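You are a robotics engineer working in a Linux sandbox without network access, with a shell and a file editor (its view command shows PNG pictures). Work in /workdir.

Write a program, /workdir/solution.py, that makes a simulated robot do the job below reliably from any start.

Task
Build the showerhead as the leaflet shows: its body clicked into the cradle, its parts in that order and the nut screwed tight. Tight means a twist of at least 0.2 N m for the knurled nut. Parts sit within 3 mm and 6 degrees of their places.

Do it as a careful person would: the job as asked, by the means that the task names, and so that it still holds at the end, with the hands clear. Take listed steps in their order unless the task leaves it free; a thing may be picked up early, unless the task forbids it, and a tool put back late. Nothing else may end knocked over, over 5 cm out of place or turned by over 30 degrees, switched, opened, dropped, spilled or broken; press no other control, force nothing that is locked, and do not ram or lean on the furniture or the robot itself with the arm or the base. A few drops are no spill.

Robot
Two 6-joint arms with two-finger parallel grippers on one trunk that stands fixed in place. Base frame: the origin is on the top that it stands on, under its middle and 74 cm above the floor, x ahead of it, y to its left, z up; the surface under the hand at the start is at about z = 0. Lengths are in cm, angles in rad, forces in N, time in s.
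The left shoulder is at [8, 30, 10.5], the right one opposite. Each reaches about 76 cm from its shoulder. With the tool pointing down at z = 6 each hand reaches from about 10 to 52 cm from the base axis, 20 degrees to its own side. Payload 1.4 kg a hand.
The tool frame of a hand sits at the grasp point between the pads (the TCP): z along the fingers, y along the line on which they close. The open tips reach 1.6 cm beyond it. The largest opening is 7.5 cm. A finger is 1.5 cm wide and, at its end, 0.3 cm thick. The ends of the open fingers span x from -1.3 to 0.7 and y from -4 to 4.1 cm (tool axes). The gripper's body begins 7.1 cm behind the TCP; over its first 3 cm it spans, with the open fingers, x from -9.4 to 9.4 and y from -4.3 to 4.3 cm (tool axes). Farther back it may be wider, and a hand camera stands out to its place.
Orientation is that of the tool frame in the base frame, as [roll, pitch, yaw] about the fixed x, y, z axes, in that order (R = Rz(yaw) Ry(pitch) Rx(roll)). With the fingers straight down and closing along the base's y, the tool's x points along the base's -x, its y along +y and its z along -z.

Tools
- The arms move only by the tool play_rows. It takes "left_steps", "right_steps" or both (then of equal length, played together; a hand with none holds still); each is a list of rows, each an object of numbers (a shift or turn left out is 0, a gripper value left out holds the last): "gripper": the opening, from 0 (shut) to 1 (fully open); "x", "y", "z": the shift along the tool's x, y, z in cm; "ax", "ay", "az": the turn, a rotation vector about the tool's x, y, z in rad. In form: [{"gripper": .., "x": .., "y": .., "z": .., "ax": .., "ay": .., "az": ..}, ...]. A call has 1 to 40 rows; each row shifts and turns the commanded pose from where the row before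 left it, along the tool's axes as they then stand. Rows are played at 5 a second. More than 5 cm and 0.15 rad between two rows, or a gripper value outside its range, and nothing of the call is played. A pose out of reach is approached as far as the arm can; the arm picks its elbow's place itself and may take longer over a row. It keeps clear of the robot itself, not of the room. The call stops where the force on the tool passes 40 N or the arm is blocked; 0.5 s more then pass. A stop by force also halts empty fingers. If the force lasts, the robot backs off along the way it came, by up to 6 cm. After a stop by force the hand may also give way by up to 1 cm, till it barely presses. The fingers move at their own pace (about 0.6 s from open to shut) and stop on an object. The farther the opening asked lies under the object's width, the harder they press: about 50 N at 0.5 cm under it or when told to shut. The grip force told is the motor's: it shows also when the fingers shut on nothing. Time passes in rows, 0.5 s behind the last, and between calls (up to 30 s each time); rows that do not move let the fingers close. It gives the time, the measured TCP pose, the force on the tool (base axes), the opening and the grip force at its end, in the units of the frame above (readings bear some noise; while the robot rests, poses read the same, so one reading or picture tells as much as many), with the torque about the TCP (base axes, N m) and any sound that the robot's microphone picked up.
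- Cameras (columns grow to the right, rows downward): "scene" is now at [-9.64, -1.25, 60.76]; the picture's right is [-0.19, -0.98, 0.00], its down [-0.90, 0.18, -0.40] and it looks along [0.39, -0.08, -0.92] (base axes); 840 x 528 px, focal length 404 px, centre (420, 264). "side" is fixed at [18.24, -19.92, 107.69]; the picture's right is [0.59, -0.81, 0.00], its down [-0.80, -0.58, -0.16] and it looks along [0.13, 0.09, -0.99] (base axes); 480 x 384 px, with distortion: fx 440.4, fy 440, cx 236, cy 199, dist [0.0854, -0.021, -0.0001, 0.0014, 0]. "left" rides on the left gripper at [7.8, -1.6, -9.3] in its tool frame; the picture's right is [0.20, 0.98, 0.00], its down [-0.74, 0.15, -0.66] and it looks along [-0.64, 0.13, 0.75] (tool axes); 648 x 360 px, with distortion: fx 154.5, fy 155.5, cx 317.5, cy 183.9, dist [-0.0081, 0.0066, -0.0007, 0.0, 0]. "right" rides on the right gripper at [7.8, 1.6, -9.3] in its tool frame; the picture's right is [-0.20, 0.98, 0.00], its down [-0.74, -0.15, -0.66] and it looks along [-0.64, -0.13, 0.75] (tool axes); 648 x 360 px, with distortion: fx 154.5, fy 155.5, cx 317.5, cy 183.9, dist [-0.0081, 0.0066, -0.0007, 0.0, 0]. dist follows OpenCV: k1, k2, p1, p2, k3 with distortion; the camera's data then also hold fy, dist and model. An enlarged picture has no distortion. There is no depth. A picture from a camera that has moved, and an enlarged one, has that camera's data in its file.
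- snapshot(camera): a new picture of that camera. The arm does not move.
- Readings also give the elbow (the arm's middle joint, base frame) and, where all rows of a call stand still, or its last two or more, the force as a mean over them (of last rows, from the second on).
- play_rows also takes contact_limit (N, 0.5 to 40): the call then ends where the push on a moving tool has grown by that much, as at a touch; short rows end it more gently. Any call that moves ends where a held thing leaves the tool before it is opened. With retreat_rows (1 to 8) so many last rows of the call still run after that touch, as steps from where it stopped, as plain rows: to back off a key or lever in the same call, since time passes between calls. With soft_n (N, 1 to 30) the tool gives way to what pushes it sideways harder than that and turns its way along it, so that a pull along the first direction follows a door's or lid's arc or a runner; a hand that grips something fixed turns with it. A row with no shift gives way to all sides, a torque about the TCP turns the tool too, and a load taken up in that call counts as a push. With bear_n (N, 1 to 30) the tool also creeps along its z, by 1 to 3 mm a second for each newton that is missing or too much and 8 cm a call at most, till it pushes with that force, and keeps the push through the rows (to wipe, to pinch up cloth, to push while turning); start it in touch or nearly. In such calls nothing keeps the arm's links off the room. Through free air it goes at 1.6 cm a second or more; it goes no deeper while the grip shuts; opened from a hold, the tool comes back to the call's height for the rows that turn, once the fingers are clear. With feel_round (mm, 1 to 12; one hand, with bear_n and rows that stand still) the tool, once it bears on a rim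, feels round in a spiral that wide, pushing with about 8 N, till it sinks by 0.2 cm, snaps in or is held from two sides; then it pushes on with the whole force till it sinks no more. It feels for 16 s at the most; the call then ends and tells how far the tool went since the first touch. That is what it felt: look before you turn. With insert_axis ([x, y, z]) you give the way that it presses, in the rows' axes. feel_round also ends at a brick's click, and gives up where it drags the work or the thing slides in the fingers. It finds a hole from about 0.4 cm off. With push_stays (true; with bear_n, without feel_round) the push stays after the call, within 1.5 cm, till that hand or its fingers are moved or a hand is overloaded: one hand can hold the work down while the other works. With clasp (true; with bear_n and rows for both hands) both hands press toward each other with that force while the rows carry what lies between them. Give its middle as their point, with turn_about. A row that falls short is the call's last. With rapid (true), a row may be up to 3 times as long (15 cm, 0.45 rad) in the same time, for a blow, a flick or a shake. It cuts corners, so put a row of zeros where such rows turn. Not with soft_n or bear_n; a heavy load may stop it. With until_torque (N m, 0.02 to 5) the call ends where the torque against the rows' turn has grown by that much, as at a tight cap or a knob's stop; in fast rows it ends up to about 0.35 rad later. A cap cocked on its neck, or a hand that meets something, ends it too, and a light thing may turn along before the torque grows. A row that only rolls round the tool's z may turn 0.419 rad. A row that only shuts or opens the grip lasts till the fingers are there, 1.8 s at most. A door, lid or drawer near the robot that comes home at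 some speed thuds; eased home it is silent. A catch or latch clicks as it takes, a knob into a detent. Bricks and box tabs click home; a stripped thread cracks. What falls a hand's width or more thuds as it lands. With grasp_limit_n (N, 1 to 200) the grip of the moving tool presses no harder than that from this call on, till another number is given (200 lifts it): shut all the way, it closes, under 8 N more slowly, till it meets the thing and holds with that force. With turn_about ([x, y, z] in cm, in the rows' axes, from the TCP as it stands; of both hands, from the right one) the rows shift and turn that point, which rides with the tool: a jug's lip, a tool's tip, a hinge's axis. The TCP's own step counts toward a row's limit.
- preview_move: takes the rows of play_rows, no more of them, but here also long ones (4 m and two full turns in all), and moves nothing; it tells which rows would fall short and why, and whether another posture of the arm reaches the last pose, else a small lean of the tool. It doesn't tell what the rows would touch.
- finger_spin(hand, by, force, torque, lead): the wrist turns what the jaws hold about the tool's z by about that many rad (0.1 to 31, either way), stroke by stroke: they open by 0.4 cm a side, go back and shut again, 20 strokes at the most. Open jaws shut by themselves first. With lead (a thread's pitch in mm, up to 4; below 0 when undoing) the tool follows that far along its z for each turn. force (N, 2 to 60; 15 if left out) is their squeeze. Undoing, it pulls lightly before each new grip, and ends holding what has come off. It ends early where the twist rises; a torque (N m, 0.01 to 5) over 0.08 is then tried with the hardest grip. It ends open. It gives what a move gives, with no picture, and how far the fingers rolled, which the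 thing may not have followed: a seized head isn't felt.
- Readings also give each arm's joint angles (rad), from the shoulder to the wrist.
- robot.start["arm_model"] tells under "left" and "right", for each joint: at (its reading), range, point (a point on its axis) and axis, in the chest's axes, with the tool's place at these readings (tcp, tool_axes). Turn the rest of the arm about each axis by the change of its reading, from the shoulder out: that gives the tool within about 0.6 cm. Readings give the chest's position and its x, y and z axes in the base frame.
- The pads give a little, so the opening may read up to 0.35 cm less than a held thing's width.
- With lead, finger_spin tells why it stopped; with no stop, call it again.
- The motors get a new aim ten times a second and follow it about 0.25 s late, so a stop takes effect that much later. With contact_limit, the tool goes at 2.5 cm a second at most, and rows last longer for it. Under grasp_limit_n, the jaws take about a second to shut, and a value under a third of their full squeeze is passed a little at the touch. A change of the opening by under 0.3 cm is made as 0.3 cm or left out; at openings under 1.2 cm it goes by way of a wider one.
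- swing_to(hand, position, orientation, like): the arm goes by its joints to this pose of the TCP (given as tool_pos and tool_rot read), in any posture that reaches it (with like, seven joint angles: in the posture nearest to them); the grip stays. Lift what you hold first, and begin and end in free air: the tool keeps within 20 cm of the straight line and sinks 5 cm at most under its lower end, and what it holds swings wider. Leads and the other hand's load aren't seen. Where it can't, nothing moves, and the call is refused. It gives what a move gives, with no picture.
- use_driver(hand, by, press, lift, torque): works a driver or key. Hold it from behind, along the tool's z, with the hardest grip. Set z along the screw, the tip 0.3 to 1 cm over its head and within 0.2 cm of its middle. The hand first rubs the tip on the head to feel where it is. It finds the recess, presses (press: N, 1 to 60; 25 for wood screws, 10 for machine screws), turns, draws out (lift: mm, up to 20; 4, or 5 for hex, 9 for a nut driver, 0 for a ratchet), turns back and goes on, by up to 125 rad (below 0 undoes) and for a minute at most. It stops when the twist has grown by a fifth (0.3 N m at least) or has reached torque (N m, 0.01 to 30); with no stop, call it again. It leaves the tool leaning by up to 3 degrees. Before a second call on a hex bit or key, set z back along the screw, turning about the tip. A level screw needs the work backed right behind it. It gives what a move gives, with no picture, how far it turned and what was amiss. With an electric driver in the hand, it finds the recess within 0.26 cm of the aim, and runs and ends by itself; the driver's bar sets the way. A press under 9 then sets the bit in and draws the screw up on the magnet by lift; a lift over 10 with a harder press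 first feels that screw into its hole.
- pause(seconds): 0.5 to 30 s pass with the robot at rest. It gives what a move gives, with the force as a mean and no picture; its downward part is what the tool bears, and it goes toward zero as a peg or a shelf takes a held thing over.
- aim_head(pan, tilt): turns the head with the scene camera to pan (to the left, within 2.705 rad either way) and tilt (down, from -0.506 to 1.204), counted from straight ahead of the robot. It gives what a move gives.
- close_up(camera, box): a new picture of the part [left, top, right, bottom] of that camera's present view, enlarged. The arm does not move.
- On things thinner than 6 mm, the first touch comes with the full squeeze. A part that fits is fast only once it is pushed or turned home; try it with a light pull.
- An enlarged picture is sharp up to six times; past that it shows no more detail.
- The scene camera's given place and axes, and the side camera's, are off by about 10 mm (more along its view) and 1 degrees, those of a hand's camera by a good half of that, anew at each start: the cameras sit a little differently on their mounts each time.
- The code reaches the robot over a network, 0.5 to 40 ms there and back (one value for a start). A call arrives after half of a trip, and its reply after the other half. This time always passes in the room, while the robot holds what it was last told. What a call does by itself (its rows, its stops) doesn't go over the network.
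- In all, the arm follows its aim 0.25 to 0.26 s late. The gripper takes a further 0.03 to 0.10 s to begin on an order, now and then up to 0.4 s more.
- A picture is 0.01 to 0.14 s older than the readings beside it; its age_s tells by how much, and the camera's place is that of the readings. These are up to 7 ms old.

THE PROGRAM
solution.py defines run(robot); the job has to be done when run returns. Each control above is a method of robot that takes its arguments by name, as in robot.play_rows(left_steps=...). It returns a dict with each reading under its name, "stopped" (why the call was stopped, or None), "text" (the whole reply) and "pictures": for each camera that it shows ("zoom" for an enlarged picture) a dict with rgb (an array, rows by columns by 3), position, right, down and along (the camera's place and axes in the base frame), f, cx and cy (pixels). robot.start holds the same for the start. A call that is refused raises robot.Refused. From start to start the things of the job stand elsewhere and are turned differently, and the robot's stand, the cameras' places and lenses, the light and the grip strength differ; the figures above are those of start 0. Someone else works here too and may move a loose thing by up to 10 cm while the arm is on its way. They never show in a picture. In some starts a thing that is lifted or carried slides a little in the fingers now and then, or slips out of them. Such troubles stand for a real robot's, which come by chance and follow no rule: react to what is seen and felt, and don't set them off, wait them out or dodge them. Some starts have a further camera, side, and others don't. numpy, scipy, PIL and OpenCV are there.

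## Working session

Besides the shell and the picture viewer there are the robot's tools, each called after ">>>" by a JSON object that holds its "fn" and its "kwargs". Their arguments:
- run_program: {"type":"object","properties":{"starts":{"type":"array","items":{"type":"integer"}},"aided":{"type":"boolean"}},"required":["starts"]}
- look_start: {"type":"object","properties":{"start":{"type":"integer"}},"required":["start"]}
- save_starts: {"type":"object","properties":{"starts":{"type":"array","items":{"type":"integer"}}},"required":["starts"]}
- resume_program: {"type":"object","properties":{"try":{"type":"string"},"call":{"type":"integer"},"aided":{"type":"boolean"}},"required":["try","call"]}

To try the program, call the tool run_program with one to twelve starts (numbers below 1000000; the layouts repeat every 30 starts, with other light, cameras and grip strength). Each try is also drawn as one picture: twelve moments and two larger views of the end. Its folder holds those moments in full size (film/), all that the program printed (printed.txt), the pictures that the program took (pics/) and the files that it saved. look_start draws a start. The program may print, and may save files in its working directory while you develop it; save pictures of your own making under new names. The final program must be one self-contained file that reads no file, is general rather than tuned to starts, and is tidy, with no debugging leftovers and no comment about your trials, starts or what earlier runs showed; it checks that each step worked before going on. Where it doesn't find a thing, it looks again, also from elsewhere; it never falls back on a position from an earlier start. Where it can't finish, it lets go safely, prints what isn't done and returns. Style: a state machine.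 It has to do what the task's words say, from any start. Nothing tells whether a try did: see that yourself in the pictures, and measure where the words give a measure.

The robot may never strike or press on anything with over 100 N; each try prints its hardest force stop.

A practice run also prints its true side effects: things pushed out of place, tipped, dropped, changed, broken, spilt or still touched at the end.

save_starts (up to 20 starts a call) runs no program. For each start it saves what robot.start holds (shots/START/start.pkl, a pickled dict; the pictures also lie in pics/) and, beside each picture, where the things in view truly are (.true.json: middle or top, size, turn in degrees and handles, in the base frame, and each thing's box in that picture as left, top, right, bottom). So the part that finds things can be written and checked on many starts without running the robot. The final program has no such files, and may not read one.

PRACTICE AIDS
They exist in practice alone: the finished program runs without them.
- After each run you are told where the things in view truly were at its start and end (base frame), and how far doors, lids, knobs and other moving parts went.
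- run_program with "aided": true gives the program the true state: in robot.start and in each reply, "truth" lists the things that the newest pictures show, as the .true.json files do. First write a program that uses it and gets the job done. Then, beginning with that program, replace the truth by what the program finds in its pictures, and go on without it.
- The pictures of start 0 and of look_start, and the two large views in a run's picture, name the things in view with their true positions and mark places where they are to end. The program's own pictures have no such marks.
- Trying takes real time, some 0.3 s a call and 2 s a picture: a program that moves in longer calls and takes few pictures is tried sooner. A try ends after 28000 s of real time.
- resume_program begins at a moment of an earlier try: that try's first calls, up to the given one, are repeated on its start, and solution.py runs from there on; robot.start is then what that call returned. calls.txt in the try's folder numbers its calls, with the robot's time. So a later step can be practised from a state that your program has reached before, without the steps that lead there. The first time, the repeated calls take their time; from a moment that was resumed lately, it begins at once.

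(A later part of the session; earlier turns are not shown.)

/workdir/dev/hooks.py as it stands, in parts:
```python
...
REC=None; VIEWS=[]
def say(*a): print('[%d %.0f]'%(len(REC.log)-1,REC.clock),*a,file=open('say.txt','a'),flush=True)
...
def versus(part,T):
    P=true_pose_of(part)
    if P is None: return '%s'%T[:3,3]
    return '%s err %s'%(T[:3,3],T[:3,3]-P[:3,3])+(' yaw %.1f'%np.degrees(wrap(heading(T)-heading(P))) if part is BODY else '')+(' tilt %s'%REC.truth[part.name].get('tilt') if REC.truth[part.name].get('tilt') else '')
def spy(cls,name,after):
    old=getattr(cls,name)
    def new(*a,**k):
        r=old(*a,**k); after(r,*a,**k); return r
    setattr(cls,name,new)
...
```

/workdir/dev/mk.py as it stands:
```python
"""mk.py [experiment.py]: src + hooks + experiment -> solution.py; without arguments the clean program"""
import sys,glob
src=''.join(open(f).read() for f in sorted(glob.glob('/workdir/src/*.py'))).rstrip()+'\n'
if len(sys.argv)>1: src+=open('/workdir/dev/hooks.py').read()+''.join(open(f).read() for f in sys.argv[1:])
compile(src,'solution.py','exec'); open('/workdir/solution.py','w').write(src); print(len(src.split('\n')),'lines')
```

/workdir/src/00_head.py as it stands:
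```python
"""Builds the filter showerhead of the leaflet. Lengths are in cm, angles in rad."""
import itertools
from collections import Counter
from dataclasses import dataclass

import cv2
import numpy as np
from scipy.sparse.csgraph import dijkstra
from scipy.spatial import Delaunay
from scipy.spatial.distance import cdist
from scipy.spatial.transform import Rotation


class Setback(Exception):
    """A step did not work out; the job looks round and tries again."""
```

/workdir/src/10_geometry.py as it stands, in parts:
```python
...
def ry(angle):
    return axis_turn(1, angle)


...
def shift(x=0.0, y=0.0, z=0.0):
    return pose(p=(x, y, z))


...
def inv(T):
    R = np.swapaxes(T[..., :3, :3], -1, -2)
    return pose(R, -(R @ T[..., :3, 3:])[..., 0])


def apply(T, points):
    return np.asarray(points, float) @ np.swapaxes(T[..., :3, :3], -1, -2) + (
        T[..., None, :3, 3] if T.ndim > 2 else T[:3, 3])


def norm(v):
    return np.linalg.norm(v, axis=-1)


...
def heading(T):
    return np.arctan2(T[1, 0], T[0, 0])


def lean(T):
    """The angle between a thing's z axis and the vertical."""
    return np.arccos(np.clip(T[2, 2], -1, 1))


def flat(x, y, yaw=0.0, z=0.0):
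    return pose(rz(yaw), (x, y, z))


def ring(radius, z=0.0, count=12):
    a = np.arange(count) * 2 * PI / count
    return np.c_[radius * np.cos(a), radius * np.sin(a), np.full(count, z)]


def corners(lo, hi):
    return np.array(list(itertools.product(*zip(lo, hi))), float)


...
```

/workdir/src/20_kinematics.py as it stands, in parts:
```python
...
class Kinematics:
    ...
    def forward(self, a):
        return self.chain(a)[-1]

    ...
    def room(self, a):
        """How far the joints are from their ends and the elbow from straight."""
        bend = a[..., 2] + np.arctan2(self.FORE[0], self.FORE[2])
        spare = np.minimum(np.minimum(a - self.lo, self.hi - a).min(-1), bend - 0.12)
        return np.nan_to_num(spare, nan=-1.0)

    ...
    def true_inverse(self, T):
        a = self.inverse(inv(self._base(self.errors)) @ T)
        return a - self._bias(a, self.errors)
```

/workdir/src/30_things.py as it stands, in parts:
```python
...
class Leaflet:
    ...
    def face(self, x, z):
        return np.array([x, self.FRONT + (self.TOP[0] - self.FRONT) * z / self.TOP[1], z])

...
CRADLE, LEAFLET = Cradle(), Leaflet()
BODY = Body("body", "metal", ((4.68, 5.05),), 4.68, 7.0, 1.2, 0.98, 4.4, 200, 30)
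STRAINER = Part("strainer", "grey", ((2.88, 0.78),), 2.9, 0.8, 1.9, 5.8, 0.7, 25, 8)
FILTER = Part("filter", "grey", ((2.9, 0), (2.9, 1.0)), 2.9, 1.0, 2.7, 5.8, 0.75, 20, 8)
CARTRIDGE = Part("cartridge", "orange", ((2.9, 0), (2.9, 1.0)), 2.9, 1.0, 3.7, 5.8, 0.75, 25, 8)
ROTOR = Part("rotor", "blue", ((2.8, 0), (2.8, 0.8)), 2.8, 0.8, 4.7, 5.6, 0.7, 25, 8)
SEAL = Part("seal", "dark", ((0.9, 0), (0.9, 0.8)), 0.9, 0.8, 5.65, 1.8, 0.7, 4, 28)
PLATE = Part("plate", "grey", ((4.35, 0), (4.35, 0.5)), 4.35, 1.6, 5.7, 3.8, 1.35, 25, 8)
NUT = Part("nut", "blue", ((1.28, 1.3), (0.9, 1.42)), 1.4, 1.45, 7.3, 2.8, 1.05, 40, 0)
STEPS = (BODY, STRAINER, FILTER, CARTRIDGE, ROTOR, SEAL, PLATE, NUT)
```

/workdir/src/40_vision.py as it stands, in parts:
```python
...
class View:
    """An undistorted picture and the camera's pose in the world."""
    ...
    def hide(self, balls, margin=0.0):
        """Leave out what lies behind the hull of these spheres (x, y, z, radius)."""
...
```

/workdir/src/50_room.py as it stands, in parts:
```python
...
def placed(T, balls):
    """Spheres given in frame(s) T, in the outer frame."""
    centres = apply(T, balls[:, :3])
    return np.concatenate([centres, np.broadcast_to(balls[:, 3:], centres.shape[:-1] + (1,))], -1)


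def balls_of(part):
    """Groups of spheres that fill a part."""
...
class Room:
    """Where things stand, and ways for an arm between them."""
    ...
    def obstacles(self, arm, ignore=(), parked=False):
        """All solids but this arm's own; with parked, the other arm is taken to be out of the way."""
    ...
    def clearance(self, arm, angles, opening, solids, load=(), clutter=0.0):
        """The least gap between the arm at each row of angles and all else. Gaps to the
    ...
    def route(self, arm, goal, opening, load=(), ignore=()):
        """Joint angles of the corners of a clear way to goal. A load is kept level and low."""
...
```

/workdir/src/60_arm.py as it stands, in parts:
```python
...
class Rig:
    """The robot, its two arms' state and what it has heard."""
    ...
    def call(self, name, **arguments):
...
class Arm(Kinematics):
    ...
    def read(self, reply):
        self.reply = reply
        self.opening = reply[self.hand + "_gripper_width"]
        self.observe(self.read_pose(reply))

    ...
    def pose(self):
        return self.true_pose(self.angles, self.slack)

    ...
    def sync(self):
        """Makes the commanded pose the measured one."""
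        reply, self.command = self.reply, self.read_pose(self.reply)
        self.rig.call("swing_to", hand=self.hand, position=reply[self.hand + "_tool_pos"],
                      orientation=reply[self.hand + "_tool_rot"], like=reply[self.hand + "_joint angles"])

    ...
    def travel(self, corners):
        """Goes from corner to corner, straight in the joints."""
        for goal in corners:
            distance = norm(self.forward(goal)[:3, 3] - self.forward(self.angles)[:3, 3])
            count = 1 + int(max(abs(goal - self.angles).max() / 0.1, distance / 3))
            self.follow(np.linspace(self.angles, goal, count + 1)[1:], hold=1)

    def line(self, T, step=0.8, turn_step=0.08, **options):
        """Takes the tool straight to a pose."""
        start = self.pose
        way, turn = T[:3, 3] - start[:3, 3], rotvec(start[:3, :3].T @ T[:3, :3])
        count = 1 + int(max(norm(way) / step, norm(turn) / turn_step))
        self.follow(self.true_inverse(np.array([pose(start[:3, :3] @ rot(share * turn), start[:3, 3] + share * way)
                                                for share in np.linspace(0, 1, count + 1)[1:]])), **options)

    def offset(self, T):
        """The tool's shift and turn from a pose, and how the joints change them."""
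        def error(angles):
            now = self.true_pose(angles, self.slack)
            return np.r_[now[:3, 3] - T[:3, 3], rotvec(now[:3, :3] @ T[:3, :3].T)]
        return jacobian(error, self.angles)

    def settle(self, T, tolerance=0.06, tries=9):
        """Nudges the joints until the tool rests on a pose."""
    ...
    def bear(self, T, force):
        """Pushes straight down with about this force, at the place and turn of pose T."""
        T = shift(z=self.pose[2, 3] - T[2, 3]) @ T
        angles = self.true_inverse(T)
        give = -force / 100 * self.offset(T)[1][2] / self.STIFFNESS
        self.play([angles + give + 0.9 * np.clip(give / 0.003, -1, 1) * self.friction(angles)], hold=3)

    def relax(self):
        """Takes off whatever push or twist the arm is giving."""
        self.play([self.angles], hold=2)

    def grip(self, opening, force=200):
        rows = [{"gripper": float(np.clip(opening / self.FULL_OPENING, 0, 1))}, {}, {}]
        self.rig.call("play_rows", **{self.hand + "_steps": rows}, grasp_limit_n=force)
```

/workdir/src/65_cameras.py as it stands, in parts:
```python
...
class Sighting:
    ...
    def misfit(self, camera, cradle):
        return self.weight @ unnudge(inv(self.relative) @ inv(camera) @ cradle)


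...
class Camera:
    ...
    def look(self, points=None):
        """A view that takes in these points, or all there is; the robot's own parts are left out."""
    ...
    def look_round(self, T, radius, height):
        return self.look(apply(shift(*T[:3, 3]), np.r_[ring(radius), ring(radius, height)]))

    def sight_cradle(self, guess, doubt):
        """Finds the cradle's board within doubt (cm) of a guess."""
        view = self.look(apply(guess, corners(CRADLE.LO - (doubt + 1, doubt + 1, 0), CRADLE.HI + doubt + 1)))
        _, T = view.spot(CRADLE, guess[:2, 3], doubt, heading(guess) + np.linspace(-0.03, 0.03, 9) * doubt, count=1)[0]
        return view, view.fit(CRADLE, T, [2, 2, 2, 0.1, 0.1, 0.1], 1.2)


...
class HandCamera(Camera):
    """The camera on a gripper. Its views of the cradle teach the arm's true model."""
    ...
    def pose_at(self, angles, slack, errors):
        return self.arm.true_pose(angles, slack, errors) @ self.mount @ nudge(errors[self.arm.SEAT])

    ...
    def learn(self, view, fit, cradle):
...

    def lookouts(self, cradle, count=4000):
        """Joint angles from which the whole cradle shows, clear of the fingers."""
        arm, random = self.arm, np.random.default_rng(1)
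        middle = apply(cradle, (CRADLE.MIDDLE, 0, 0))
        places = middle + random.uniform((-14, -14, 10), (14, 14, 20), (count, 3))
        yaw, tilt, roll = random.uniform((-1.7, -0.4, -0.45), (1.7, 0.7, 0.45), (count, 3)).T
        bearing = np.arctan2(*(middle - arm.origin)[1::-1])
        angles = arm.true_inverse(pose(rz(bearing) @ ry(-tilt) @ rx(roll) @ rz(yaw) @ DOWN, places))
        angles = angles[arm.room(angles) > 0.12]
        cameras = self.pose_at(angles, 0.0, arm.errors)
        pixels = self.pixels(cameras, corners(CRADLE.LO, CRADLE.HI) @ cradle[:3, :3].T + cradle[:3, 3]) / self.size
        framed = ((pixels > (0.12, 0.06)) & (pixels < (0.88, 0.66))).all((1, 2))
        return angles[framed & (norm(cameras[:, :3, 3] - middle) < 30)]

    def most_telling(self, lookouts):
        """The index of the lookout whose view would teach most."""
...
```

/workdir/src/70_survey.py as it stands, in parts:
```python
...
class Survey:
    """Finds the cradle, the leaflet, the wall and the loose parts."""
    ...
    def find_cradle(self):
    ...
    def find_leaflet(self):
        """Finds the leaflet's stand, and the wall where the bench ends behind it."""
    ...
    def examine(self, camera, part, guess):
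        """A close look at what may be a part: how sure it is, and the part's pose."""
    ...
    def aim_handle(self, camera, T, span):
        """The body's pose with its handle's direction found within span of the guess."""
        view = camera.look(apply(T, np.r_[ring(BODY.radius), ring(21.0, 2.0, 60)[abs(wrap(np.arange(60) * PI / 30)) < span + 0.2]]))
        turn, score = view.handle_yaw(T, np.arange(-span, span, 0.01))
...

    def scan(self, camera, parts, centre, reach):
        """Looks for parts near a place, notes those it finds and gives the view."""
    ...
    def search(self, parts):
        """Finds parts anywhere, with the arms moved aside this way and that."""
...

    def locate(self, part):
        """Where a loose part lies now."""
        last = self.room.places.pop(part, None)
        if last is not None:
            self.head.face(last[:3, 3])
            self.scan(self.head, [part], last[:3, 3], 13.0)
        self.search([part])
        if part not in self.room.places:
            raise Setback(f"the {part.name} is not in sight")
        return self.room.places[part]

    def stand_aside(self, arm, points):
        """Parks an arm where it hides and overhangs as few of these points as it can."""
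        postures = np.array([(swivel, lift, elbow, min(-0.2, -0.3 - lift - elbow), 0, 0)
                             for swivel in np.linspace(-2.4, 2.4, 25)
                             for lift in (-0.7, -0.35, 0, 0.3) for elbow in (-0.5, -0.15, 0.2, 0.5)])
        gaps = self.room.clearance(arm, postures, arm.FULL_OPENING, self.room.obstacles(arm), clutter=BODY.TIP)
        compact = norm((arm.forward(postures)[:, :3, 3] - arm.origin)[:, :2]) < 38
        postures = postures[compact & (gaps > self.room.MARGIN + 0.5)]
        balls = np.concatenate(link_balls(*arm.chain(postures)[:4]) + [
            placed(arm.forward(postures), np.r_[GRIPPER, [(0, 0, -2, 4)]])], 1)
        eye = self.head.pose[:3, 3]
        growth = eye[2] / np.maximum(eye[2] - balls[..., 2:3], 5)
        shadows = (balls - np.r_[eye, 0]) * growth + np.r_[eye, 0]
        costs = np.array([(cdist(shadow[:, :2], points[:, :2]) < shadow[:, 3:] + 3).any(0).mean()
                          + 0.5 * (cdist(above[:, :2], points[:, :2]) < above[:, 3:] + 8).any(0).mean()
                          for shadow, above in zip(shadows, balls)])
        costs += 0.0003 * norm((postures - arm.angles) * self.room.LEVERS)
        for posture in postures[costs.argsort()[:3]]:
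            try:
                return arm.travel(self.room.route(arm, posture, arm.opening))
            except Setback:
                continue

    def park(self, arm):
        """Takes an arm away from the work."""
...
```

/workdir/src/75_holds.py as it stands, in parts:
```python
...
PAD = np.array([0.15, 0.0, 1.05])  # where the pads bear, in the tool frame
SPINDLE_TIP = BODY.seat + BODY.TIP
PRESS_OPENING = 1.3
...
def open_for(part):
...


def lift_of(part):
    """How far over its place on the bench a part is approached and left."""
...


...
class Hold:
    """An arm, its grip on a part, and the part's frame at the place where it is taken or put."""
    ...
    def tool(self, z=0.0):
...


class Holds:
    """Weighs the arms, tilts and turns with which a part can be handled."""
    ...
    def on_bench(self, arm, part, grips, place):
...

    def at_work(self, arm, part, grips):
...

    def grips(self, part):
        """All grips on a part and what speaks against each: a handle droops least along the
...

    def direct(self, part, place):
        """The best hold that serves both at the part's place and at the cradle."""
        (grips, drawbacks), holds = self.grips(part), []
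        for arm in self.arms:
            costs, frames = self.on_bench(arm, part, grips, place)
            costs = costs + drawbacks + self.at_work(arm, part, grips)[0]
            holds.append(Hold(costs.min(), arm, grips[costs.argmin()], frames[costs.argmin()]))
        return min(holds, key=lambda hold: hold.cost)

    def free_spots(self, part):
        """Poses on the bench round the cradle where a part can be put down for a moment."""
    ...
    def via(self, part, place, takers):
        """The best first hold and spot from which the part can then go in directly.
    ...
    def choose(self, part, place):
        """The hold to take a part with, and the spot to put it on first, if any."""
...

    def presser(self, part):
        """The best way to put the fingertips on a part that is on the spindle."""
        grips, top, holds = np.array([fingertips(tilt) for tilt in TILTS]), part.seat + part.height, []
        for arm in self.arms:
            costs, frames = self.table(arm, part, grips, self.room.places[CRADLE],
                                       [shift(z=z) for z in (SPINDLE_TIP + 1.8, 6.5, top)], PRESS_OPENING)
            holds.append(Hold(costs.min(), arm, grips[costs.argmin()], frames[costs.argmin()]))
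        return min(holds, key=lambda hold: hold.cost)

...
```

```bash
cd /workdir; python - <<'EOF'
p='src/00_head.py'; s=open(p).read()
s=s.replace("from dataclasses import dataclass\n","from dataclasses import dataclass\nfrom enum import Enum, auto\n")
open(p,'w').write(s)
p='src/60_arm.py'; s=open(p).read()
old=s[s.index("    def grip(self"):]
new='''    def grip(self, opening, force=200):
        """Opens or shuts the fingers and waits till they stand."""
        rows = [{"gripper": float(np.clip(opening / self.FULL_OPENING, 0, 1))}, {}]
        self.rig.call("play_rows", **{self.hand + "_steps": rows}, grasp_limit_n=force)
        for _ in range(6):
            before = self.opening
            if abs(before - opening) < 0.1:
                break
            self.rig.call("pause", seconds=0.5)
            if abs(self.opening - before) < 0.08:
                break


'''
s=s.replace(old,new)
open(p,'w').write(s)
p='src/65_cameras.py'; s=open(p).read()
s=s.replace('''    def lookouts(self''','''    def cradle_here(self, cradle, hidden):
        """The cradle's pose as the arm's model has it just here; hidden are spheres in the way."""
        view = self.look(apply(cradle, corners(CRADLE.LO - 1, CRADLE.HI + 1)))
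        for balls in hidden:
            view.hide(balls, 0.2)
        fit = view.fit(CRADLE, cradle, [0.1, 0.1, 0.1, 0.003, 0.003, 0.003], 0.5, cradle @ shift(z=8))
        return fit.pose if fit.share > 0.4 else cradle

    def lookouts(self''')
open(p,'w').write(s)
p='src/70_survey.py'; s=open(p).read()
old=s[s.index("    def locate(self"):s.index("    def stand_aside")]
new='''    def relocate(self, camera, part, last):
        """Whether a part shows at or near its last place."""
        self.room.places.pop(part, None)
        self.scan(camera, [part], last[:3, 3], 12.0)
        return part in self.room.places

    def locate(self, part):
        """Whether the head finds a loose part, near its last place or anywhere."""
        last = self.room.places.get(part)
        if last is not None:
            self.head.face(last[:3, 3])
            if not self.relocate(self.head, part, last):
                for arm in self.rig.arms:
                    self.stand_aside(arm, last[:3, 3] + np.r_[ring(4.0), ring(10.0)])
                self.relocate(self.head, part, last)
        self.search([part])
        return part in self.room.places

'''
s=s.replace(old,new)
open(p,'w').write(s)
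EOF
cat > src/80_job.py <<'EOF'
# ----------------------------------------------------------------- the job

class State(Enum):
    SURVEY = auto()  # find the cradle, the leaflet's stand and the wall
    CALIBRATE = auto()  # learn each arm's errors from views of the cradle
    LOCATE = auto()  # find the next part
    CHOOSE = auto()  # choose an arm and a grip for it
    PICK = auto()
    SET_DOWN = auto()  # put it on the bench, to take it anew
    SEAT = auto()  # click the body into the cradle
    THREAD = auto()  # put a part on the spindle
    PRESS = auto()  # press it home and feel its height
    SCREW = auto()
    RECOVER = auto()
    FINISH = auto()
    DONE = auto()


class Job:
    """The state machine. Each state's method does its step, checks it and names the next state."""

    SETBACKS = 8  # allowed for each part
    LOW_CLUTTER = 1.7
    NUT_START, NUT_LEAD, TIGHT = 8.0, 0.0175, 0.44  # cm, cm to the radian, N m with the wrist's friction

    def __init__(self, robot):
        self.rig = Rig(robot)
        self.room = Room(self.rig.arms)
        self.survey, self.holds = Survey(self.rig, self.room), Holds(self.room)
        self.cameras = {}
        self.todo = list(STEPS)
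        self.hold = self.spot = None
        self.held = self.threaded = False
        self.turned = 0.0
        self.setbacks = Counter()

    def run(self):
        state = State.SURVEY
        while state is not State.DONE:
            try:
                state = getattr(self, "on_" + state.name.lower())()
            except Setback as setback:
                print(f"{self.part.name}, {state.name.lower()}: {setback}")
                self.setbacks[self.part] += 1
                state = State.RECOVER if self.setbacks[self.part] <= self.SETBACKS else State.FINISH

    @property
    def part(self):
        return self.todo[0] if self.todo else NUT

    @property
    def arm(self):
        return self.hold.arm

    @property
    def camera(self):
        return self.cameras[self.arm]

    @property
    def cradle(self):
        return self.room.places[CRADLE]

    # Helpers

    def take_up(self, hold, doing):
        """Goes on with this hold; the arm that worked before makes way."""
        if not np.isfinite(hold.cost):
            raise Setback(f"no arm can {doing}")
        if self.hold and self.arm is not hold.arm:
            self.survey.park(self.arm)
        self.hold = hold

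    def go(self, tool):
        load = [placed(inv(self.hold.grip), balls) for balls in balls_of(self.part)] if self.held else []
        self.arm.travel(self.room.route(self.arm, self.arm.true_inverse(tool), self.arm.opening, load))

    def part_pose(self):
        """Where the held part is, or the point that the fingers are meant for."""
        return self.arm.pose @ inv(self.hold.grip)

    def height(self):
        return apply(inv(self.hold.place), self.part_pose()[:3, 3])[2]

    def fingers_full(self):
        return -0.6 < self.arm.opening - self.part.width < 0.3

    def regard_grip(self):
        """Measures how the part sits in the fingers; tells whether it could be seen."""
        part = self.part
        if not self.fingers_full():
            raise Setback("the fingers do not hold it")
        view = self.camera.look_round(self.part_pose(), part.radius + 1.5, part.height)
        pads = self.arm.pose @ pose(p=PAD)
        fit = view.fit(part, self.part_pose(), (0.08, 0.08, 0.05, 0.01, 0.03, 0), 0.3, pads)
        for swing in (0, 0.25, -0.25):
            slid = view.fit(part, pads @ pose(ry(swing)) @ inv(pads) @ self.part_pose(),
                            (0.4, 0.1, 0.3, 0.02, 0.12, 0), 0.7, pads)
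            if slid.share > fit.share + 0.12:
                fit = slid
        if fit.share > 0.4:
            self.hold.grip = inv(fit.pose) @ self.arm.pose
        return fit.share > 0.4

    def true_up(self):
        """Shifts the hold's place to where the hand camera has the cradle from here."""
        hidden = [(BODY, self.room.places.get(BODY)), (self.part, self.part_pose() if self.held else None)]
        seen = self.camera.cradle_here(
            self.cradle, [placed(T, balls) for part, T in hidden if T is not None for balls in balls_of(part)])
        self.hold.place = seen @ flat(0, 0, heading(inv(seen) @ self.hold.place))

    def line_up(self, above, height):
        """Carries the held part over the cradle and centres it at a height."""
        costs, frames = self.holds.at_work(self.arm, self.part, [self.hold.grip])
        if not np.isfinite(costs[0]):
            return False
        self.hold.place = frames[0]
        self.go(self.hold.tool(above))
        self.regard_grip()
        self.true_up()
        self.arm.line(self.hold.tool(height + 0.4), 0.4)
        for tolerance in (0.1, 0.05):
            self.arm.settle(self.hold.tool(height), tolerance)
            self.regard_grip()
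            self.true_up()
        self.arm.settle(self.hold.tool(height), 0.06)
        return True

    def let_go(self, gap, rise_to):
        self.arm.relax()
        self.arm.grip(self.part.width + gap)
        self.held = False
        self.arm.line(shift(z=rise_to - self.height()) @ self.arm.pose, 0.6)

    def next_part(self):
        self.todo.pop(0)
        self.threaded = False
        return State.LOCATE if self.todo else State.FINISH

    # States

    def on_survey(self):
        for arm in self.rig.arms:
            arm.sync()
        self.survey.find_cradle()
        self.survey.find_leaflet()
        return State.CALIBRATE

    def on_calibrate(self):
        for arm in self.rig.arms:
            self.cameras.setdefault(arm, HandCamera(self.rig, arm))
            self.survey.park(arm)
        self.survey.search(self.todo)
        for arm in self.rig.arms:
            self.survey.park(arm)
        for arm, camera in self.cameras.items():
            lookouts = camera.lookouts(self.cradle)
            lookouts = lookouts[self.room.clearance(arm, lookouts, arm.FULL_OPENING, self.room.obstacles(arm),
                                                    clutter=BODY.TIP) > self.room.MARGIN]
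            for _ in range(min(14, len(lookouts))):
                if len(camera.sightings) >= 9:
                    break
                best = camera.most_telling(lookouts)
                arm.travel(self.room.route(arm, lookouts[best], arm.opening))
                self.rig.call("pause", seconds=0.5)
                view, fit = camera.sight_cradle(self.cradle, 5.0 if len(camera.sightings) < 3 else 2.0)
                if fit.share > 0.55:
                    camera.learn(view, fit, self.cradle)
                lookouts = np.delete(lookouts, best, 0)
            self.survey.park(arm)
        self.holds.arms = [arm for arm, camera in self.cameras.items() if len(camera.sightings) >= 5]
        if not self.holds.arms:
            raise Setback("no hand camera sees the cradle well")
        return State.LOCATE

    def on_locate(self):
        self.room.clutter = BODY.TIP if self.part is BODY else self.LOW_CLUTTER
        if not self.survey.locate(self.part):
            raise Setback("it is not in sight")
        return State.CHOOSE

    def on_choose(self):
        hold, self.spot = self.holds.choose(self.part, self.room.places[self.part])
        self.take_up(hold, "take it")
        return State.PICK

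    def on_pick(self):
        part, hold, arm = self.part, self.hold, self.arm
        expected = self.room.places[part]
        arm.grip(open_for(part))
        self.go(hold.tool(lift_of(part)))
        sureness, seen = self.survey.examine(self.camera, part, expected)
        if sureness < 0.5:
            if not self.survey.relocate(self.camera, part, expected):
                self.room.places[part] = expected
                raise Setback("the hand camera does not find it")
            self.setbacks[part] += 0.5
            return State.CHOOSE
        if part is BODY:
            sureness, aimed = self.survey.aim_handle(self.camera, seen, 0.5)
            seen = aimed if sureness > 0.75 else seen
        hold.place = seen if part is BODY else pose(hold.place[:3, :3], seen[:3, 3])
        arm.line(hold.tool(1.5))
        arm.settle(hold.tool(1.2), 0.15)
        sureness, seen = self.survey.examine(self.camera, part, hold.place)
        if sureness > 0.5:
            hold.place = seen
        arm.line(hold.tool(), 0.4)
        arm.settle(hold.tool(), 0.08, 4)
        self.room.places[part] = hold.place
        arm.grip(0, part.squeeze)
        off_centre = apply(inv(arm.pose), hold.place[:3, 3])[1]
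        hold.grip = inv(hold.place) @ arm.pose @ shift(y=off_centre)
        self.regard_grip()
        self.held = True
        arm.line(hold.tool(lift_of(part)), 0.6)
        self.regard_grip()
        del self.room.places[part]
        self.room.clutter = self.LOW_CLUTTER
        return State.SET_DOWN if self.spot is not None else State.SEAT if part is BODY else State.THREAD

    def on_set_down(self):
        part, hold = self.part, self.hold
        if self.spot is None:
            takers = [(self.arm, hold.grip[None], np.zeros(1), hold.place[None])]
            self.spot = self.holds.via(part, self.part_pose(), takers)[1]
            if self.spot is None:
                raise Setback("there is no place to put it down")
        hold.place = self.holds.on_bench(self.arm, part, [hold.grip], self.spot)[1][0]
        self.spot = None
        self.go(hold.tool(lift_of(part)))
        self.arm.line(hold.tool(-0.15), 0.5)
        self.room.places[part] = hold.place
        self.let_go(1.4, lift_of(part))
        return State.LOCATE

    def on_seat(self):
        if not self.line_up(5.5, 4.6):
            return State.SET_DOWN
        heard = len(self.rig.sounds)
        self.arm.line(self.hold.tool(BODY.seat + 0.1), 0.3)
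        for force in range(4, 36, 4):
            if len(self.rig.sounds) > heard:
                break
            self.arm.bear(self.hold.tool(), force)
        if len(self.rig.sounds) == heard or self.height() > BODY.seat + 0.3:
            raise Setback("it did not click into the cradle")
        self.let_go(2.0, 6.0)
        self.room.places[BODY] = seated = self.cradle @ shift(z=BODY.seat)
        fit = self.camera.look_round(seated, BODY.radius + 1.5, BODY.height).fit(
            BODY, seated, (0.5, 0.5, 0.5, 0.05, 0.05, 0), 0.6)
        if fit.share < 0.3 or norm(fit.pose[:3, 3] - seated[:3, 3]) > 0.5:
            raise Setback("it does not sit in the cradle")
        return self.next_part()

    def on_thread(self):
        part, hold, arm = self.part, self.hold, self.arm
        if not self.line_up(SPINDLE_TIP + 1.8, SPINDLE_TIP + 0.3):
            return State.SET_DOWN
        if part is NUT:
            arm.line(hold.tool(self.NUT_START - 0.15), 0.2)
            hold.place = hold.place @ flat(0, 0, -1.2)
            arm.line(hold.tool(self.NUT_START - 0.25))
            self.turned = 1.2
        else:
            arm.line(hold.tool(SPINDLE_TIP - 1.0), 0.25)
            self.regard_grip()
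            if self.height() > SPINDLE_TIP - 0.4:
                raise Setback("it did not go onto the spindle")
            heights = np.arange(7.0, part.seat + 0.1, -0.1)
            gaps = self.room.clearance(arm, arm.true_inverse(np.array([hold.tool(z) for z in heights])),
                                       part.width + 0.6, self.room.obstacles(arm))
            arm.line(hold.tool(heights[max(np.cumprod(gaps > 0.12).sum() - 1, 0)]), 0.4)
        self.threaded = True
        self.let_go(0.6 if part.radius > 2 else 1.2, SPINDLE_TIP + 1.5)
        return State.SCREW if part is NUT else State.PRESS

    def reach_over(self, hold, doing, opening, height):
        """Brings an empty hand over the spindle."""
        self.take_up(hold, doing)
        self.arm.grip(opening)
        self.go(hold.tool(height))
        self.true_up()

    def on_press(self):
        part, top = self.part, self.part.seat + self.part.height
        self.reach_over(self.holds.presser(part, self.arm), "press it", PRESS_OPENING, SPINDLE_TIP + 1.5)
        hold, arm = self.hold, self.arm
        arm.settle(hold.tool(SPINDLE_TIP + 0.5), 0.1)
        for z in np.linspace(SPINDLE_TIP, top, 2 + int(SPINDLE_TIP - top))[1:]:
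            arm.line(hold.tool(z), 0.4)
            if self.height() > z + 0.45:
                break
        for force in range(4, int(part.push) + 1, 4):
            arm.bear(hold.tool(), force)
            if self.height() < top + 0.1:
                break
        felt = self.height() - top
        arm.relax()
        arm.line(hold.tool(SPINDLE_TIP + 1.5), 0.6)
        self.threaded = felt > -0.45
        if not self.threaded or felt > 0.3:
            raise Setback(f"its top is {felt:+.1f} cm off its place")
        return self.next_part()

    def on_screw(self):
        hold, stroke = self.holds.screwer()
        self.reach_over(hold, "turn the nut", NUT.width + 1.2, SPINDLE_TIP + 1.0)
        arm, start = self.arm, hold.place
        while self.turned < 60:
            foot = max(NUT.seat, self.NUT_START - self.NUT_LEAD * self.turned)
            hold.place = start
            arm.line(hold.tool(foot), turn_step=0.13)
            arm.settle(hold.tool(foot), 0.1, 4)
            arm.grip(0, NUT.squeeze)
            self.threaded = self.fingers_full()
            if not self.threaded:
                raise Setback("the nut is not on the spindle")
            angle = twist = 0.0
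            while angle < stroke - 0.05 and twist < self.TIGHT:
                step = min(stroke - angle, 1.0 if self.turned < 26 else 0.2 if twist < 0.22 else 0.08)
                angle, self.turned = angle + step, self.turned + step
                hold.place = start @ flat(0, 0, -angle)
                arm.line(hold.tool(foot - 0.05), turn_step=0.12)
                twist = arm.twist
            arm.relax()
            arm.grip(NUT.width + 1.2)
            if twist >= self.TIGHT:
                arm.line(hold.tool(SPINDLE_TIP + 1.5), 0.6)
                return self.next_part()
        raise Setback("the nut does not come tight")

    def on_recover(self):
        """Frees the hand and finds out from where to go on."""
        if LEAFLET not in self.room.places or not len(self.room.bench):
            return State.SURVEY
        if not self.holds.arms:
            return State.CALIBRATE
        if self.hold:
            arm = self.arm
            arm.relax()
            self.held = self.held and self.fingers_full()
            if not self.held:
                arm.grip(arm.opening + 0.6)
            arm.line(shift(z=max(0.0, 10.0 - arm.pose[2, 3])) @ arm.pose, 0.6)
            if self.held:
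                self.room.places.pop(self.part, None)
                return State.SET_DOWN if self.setbacks[self.part] % 2 == 0 else (
                    State.SEAT if self.part is BODY else State.THREAD)
            if self.threaded:
                return State.SCREW if self.part is NUT else State.PRESS
            self.survey.park(arm)
        return State.LOCATE

    def on_finish(self):
        for arm in self.rig.arms:
            try:
                self.survey.park(arm)
            except Setback as setback:
                print(f"the {arm.hand} arm stays where it is: {setback}")
        print("not done: " + ", ".join(part.name for part in self.todo) if self.todo else "the showerhead is built")
        return State.DONE


def run(robot):
    Job(robot).run()
EOF
python - <<'EOF'
p='/workdir/src/75_holds.py'; s=open(p).read()
s=s.replace('''    def presser(self, part):
        """The best way to put the fingertips on a part that is on the spindle."""''','''    def presser(self, part, present):
        """The best way to put the fingertips on a part on the spindle; rather with the present arm."""''')
s=s.replace('''            holds.append(Hold(costs.min(), arm, grips[costs.argmin()], frames[costs.argmin()]))
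        return min(holds, key=lambda hold: hold.cost)

    def screwer''','''            holds.append(Hold(costs.min() + 2 * (arm is not present), arm, grips[costs.argmin()], frames[costs.argmin()]))
        return min(holds, key=lambda hold: hold.cost)

    def screwer''')
open(p,'w').write(s)
p='/workdir/src/30_things.py'; s=open(p).read()
s=s.replace("5.8, 0.7, 25, 8)","5.8, 0.68, 25, 16)").replace("0.75, 20, 8)","0.72, 20, 16)").replace("5.8, 0.75, 25, 8)","5.8, 0.72, 25, 16)").replace("5.6, 0.7, 25, 8)","5.6, 0.68, 25, 16)").replace("1.35, 25, 8)","1.35, 25, 16)").replace("0.8, 5.65, 1.8, 0.7, 4, 28)","0.8, 5.5, 1.8, 0.68, 4, 28)").replace("1.05, 40, 0)","1.05, 200, 0)")
open(p,'w').write(s)
EOF
cat > dev/x2.py <<'EOF'
JOB=None
def peek():
    """fresh truth from the head, wherever it looks"""
    if 'truth' in REC.start: JOB.rig.call('close_up',camera=JOB.arm.hand,box=[0,0,648,360])
for _n in State:
    if _n is not State.DONE:
        def _w(n):
            old=getattr(Job,n)
            def new(self):
                say('==',n[3:].upper(),self.part.name)
                try: return old(self)
                except Setback as e: say('!! SETBACK',e); raise
            setattr(Job,n,new)
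        _w('on_'+_n.name.lower())
_fit=View.fit
def _f(self,thing,guess,spread,reach,frame=None):
    r=_fit(self,thing,guess,spread,reach,frame); VIEWS[-1].setdefault('fits',[]).append((thing.name,guess,r.pose,r.share,spread,reach,frame)); return r
View.fit=_f
def _grip(r,self):
    P=self.part_pose(); g=apply(inv(self.arm.pose),P[:3,3])
    say('  grip',np.array([f[3] for f in VIEWS[-1]['fits']]),'w',self.arm.opening,'in tool',g,'lean %.1f'%np.degrees(lean(P)),versus(self.part,P))
spy(Job,'regard_grip',_grip)
spy(Job,'true_up',lambda r,self:say('  trueup %.2f'%VIEWS[-1]['fits'][-1][3],apply(inv(self.cradle)@self.hold.place,[0,0,8])-[0,0,8]))
spy(Job,'take_up',lambda r,self,h,d:say('  hold',h.arm.hand,'cost %.1f'%h.cost,'tilt %.2f'%np.arctan2(-h.grip[2,0],-h.grip[2,2]),h.arm.true_inverse(h.tool(5))))
def _settle(r,self,T,tol=.06,tries=9):
    e=self.offset(T)[0]
    if norm(e[:3])>tol or norm(e[3:])>.02: say('  settle left',e[:3],'%.3f'%norm(e[3:]))
spy(Arm,'settle',_settle)
spy(Arm,'bear',lambda r,self,T,F:say('  bear',F,'h %.2f'%JOB.height(),'xy',apply(inv(JOB.hold.place),JOB.part_pose()[:3,3])[:2],'F',self.reply[self.hand+'_force'],JOB.rig.sounds[-1:] if 'heard' in self.reply['text'] else ''))
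def _line(r,self,T,step=.8,turn_step=.08,**k):
    if turn_step==.12 and (self.twist>.2 or abs(JOB.turned%3)<.2): say('  turn %.1f'%JOB.turned,'twist',self.twist,'lag %.0f'%((self.aim-self.angles)[5]*1e3),'w',self.opening,'h %.2f'%JOB.height())
spy(Arm,'line',_line)
spy(Room,'route',lambda r,self,arm,*a,**k:len(r)>1 and say('  route',arm.hand,[tuple(arm.forward(x)[:3,3].round().astype(int).tolist()) for x in r]))
def _learn(r,self,view,fit,cradle):
    if len(self.sightings)==9: say('  calib',self.name,np.array([norm(s.misfit(self.pose_at(*s.state,self.arm.errors),cradle)) for s in self.sightings]).round(1),((self.arm.errors-self.arm.PRIOR)/self.arm.SPREAD).round(1))
spy(HandCamera,'learn',_learn)
_next=Job.next_part
def _np(self):
    peek(); say('  DONE',self.part.name,versus(self.part,self.cradle@shift(z=self.part.seat)))
    st={k:v for k,v in dict(places={k.name:v for k,v in self.room.places.items()},walls=[(w.normals,w.offsets) for w in self.room.walls],bench=self.room.bench,cells=self.survey.cells,seat=self.survey.head.seat,errors=[a.errors for a in self.rig.arms],mounts=[self.cameras[a].mount for a in self.rig.arms],gains=[self.cameras[a].gains for a in self.rig.arms]+[self.survey.head.gains]).items()}
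    pickle.dump(st,open('state_%s.pkl'%self.part.name,'wb')); return _next(self)
Job.next_part=_np
def go(robot):
    global JOB
    JOB=Job(robot); JOB.run()
EOF
python dev/mk.py dev/x2.py; cat > dev/sy.sh <<'EOF'
#!/bin/bash
# sy.sh run start [grep -v pattern]
f=$(ls -d /workdir/runs/$(printf %03d $1)_start$2)/say.txt
grep -v -E "${3:-^\$}" $f | cut -c1-${W:-170}
EOF
chmod +x dev/sy.sh
```

```text
1936 lines
```

>>> {"fn": "run_program", "kwargs": {"starts": [1,7], "aided": true}}

```text
start 1: the program ran to its end; ended at 1173 s after 880 calls; force stops 0; side effects: none; picture: runs/028_start1/film.png
truly, at the start (base frame, cm): mesh strainer middle [6.5, 16.2, 0.4], turned -173.0 degrees; pleated filter middle [54.2, 22.1, 0.5], turned -55.0 degrees; bead cartridge middle [15.3, -0.2, 0.5], turned -121.0 degrees; spray rotor middle [48.8, 32.8, 0.4], turned 5.0 degrees; spindle seal middle [22.6, 4.3, 0.4], turned 35.0 degrees; spray plate middle [46.2, 10.9, 0.8], turned -170.0 degrees; showerhead body middle [39.4, -31.3, 3.5], turned -145.0 degrees; knurled nut middle [41.8, -4.7, 0.7], turned 174.0 degrees; showerhead leaflet middle [65.5, -6.9, 13.3], turned -88.0 degrees
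truly, at the end (base frame, cm): mesh strainer middle [31.0, 8.1, 2.3], turned -161.0 degrees; pleated filter middle [31.0, 8.0, 3.2], turned -89.0 degrees; bead cartridge middle [31.0, 8.0, 4.2], turned -87.0 degrees; spray rotor middle [31.0, 8.1, 5.1], turned -29.0 degrees; spindle seal middle [31.0, 8.0, 5.9], turned 137.0 degrees; spray plate middle [31.0, 8.1, 6.5], turned 178.0 degrees; showerhead body middle [31.1, 0.4, 4.7], turned -90.0 degrees; knurled nut middle [31.0, 8.0, 8.0], turned 105.0 degrees
strainer, pick: the left arm fell short
strainer, pick: the left arm fell short
strainer, pick: the left arm fell short
the showerhead is built

start 7: the program ran to its end; ended at 626 s after 553 calls; force stops 1, the hardest at 40 N; side effects: none; picture: runs/028_start7/film.png
truly, at the start (base frame, cm): mesh strainer middle [18.0, 15.2, 0.4], turned -164.0 degrees; pleated filter middle [17.6, 6.2, 0.5], turned -3.0 degrees; bead cartridge middle [50.5, 22.6, 0.5], turned 173.0 degrees; spray rotor middle [16.1, -13.7, 0.4], turned 153.0 degrees; spindle seal middle [28.5, 34.7, 0.4], turned -60.0 degrees; spray plate middle [43.4, -10.0, 0.8], turned 121.0 degrees; showerhead body middle [27.9, -41.9, 3.5], turned 55.0 degrees; knurled nut middle [38.3, 7.3, 0.7], turned -170.0 degrees; showerhead leaflet middle [61.2, -14.5, 13.3], turned -92.0 degrees
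truly, at the end (base frame, cm): mesh strainer middle [31.0, -1.9, 2.3], turned -163.0 degrees; pleated filter middle [31.0, -1.9, 3.2], turned 18.0 degrees; bead cartridge middle [31.0, -2.0, 4.2], turned 128.0 degrees; spray rotor middle [31.0, -2.0, 5.1], turned 178.0 degrees; spindle seal middle [28.5, 34.7, 0.4], turned -60.0 degrees; spray plate middle [43.4, -10.0, 0.8], turned 121.0 degrees; showerhead body middle [31.0, -9.6, 4.7], turned -90.0 degrees; knurled nut middle [38.3, 7.3, 0.7], turned -170.0 degrees
filter, press: stopped in row 3 (left hand): the force on the tool passed its limit at 40 N (the readings are from after the stop); the commanded pose is now the measured one
seal, pick: a pose is out of the left arm's reach
seal, recover: a pose is out of the left arm's reach
seal, recover: a pose is out of the left arm's reach
seal, recover: a pose is out of the left arm's reach
seal, recover: a pose is out of the left arm's reach
seal, recover: a pose is out of the left arm's reach
seal, recover: a pose is out of the left arm's reach
seal, recover: a pose is out of the left arm's reach
seal, recover: a pose is out of the left arm's reach
not done: seal, plate, nut
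```

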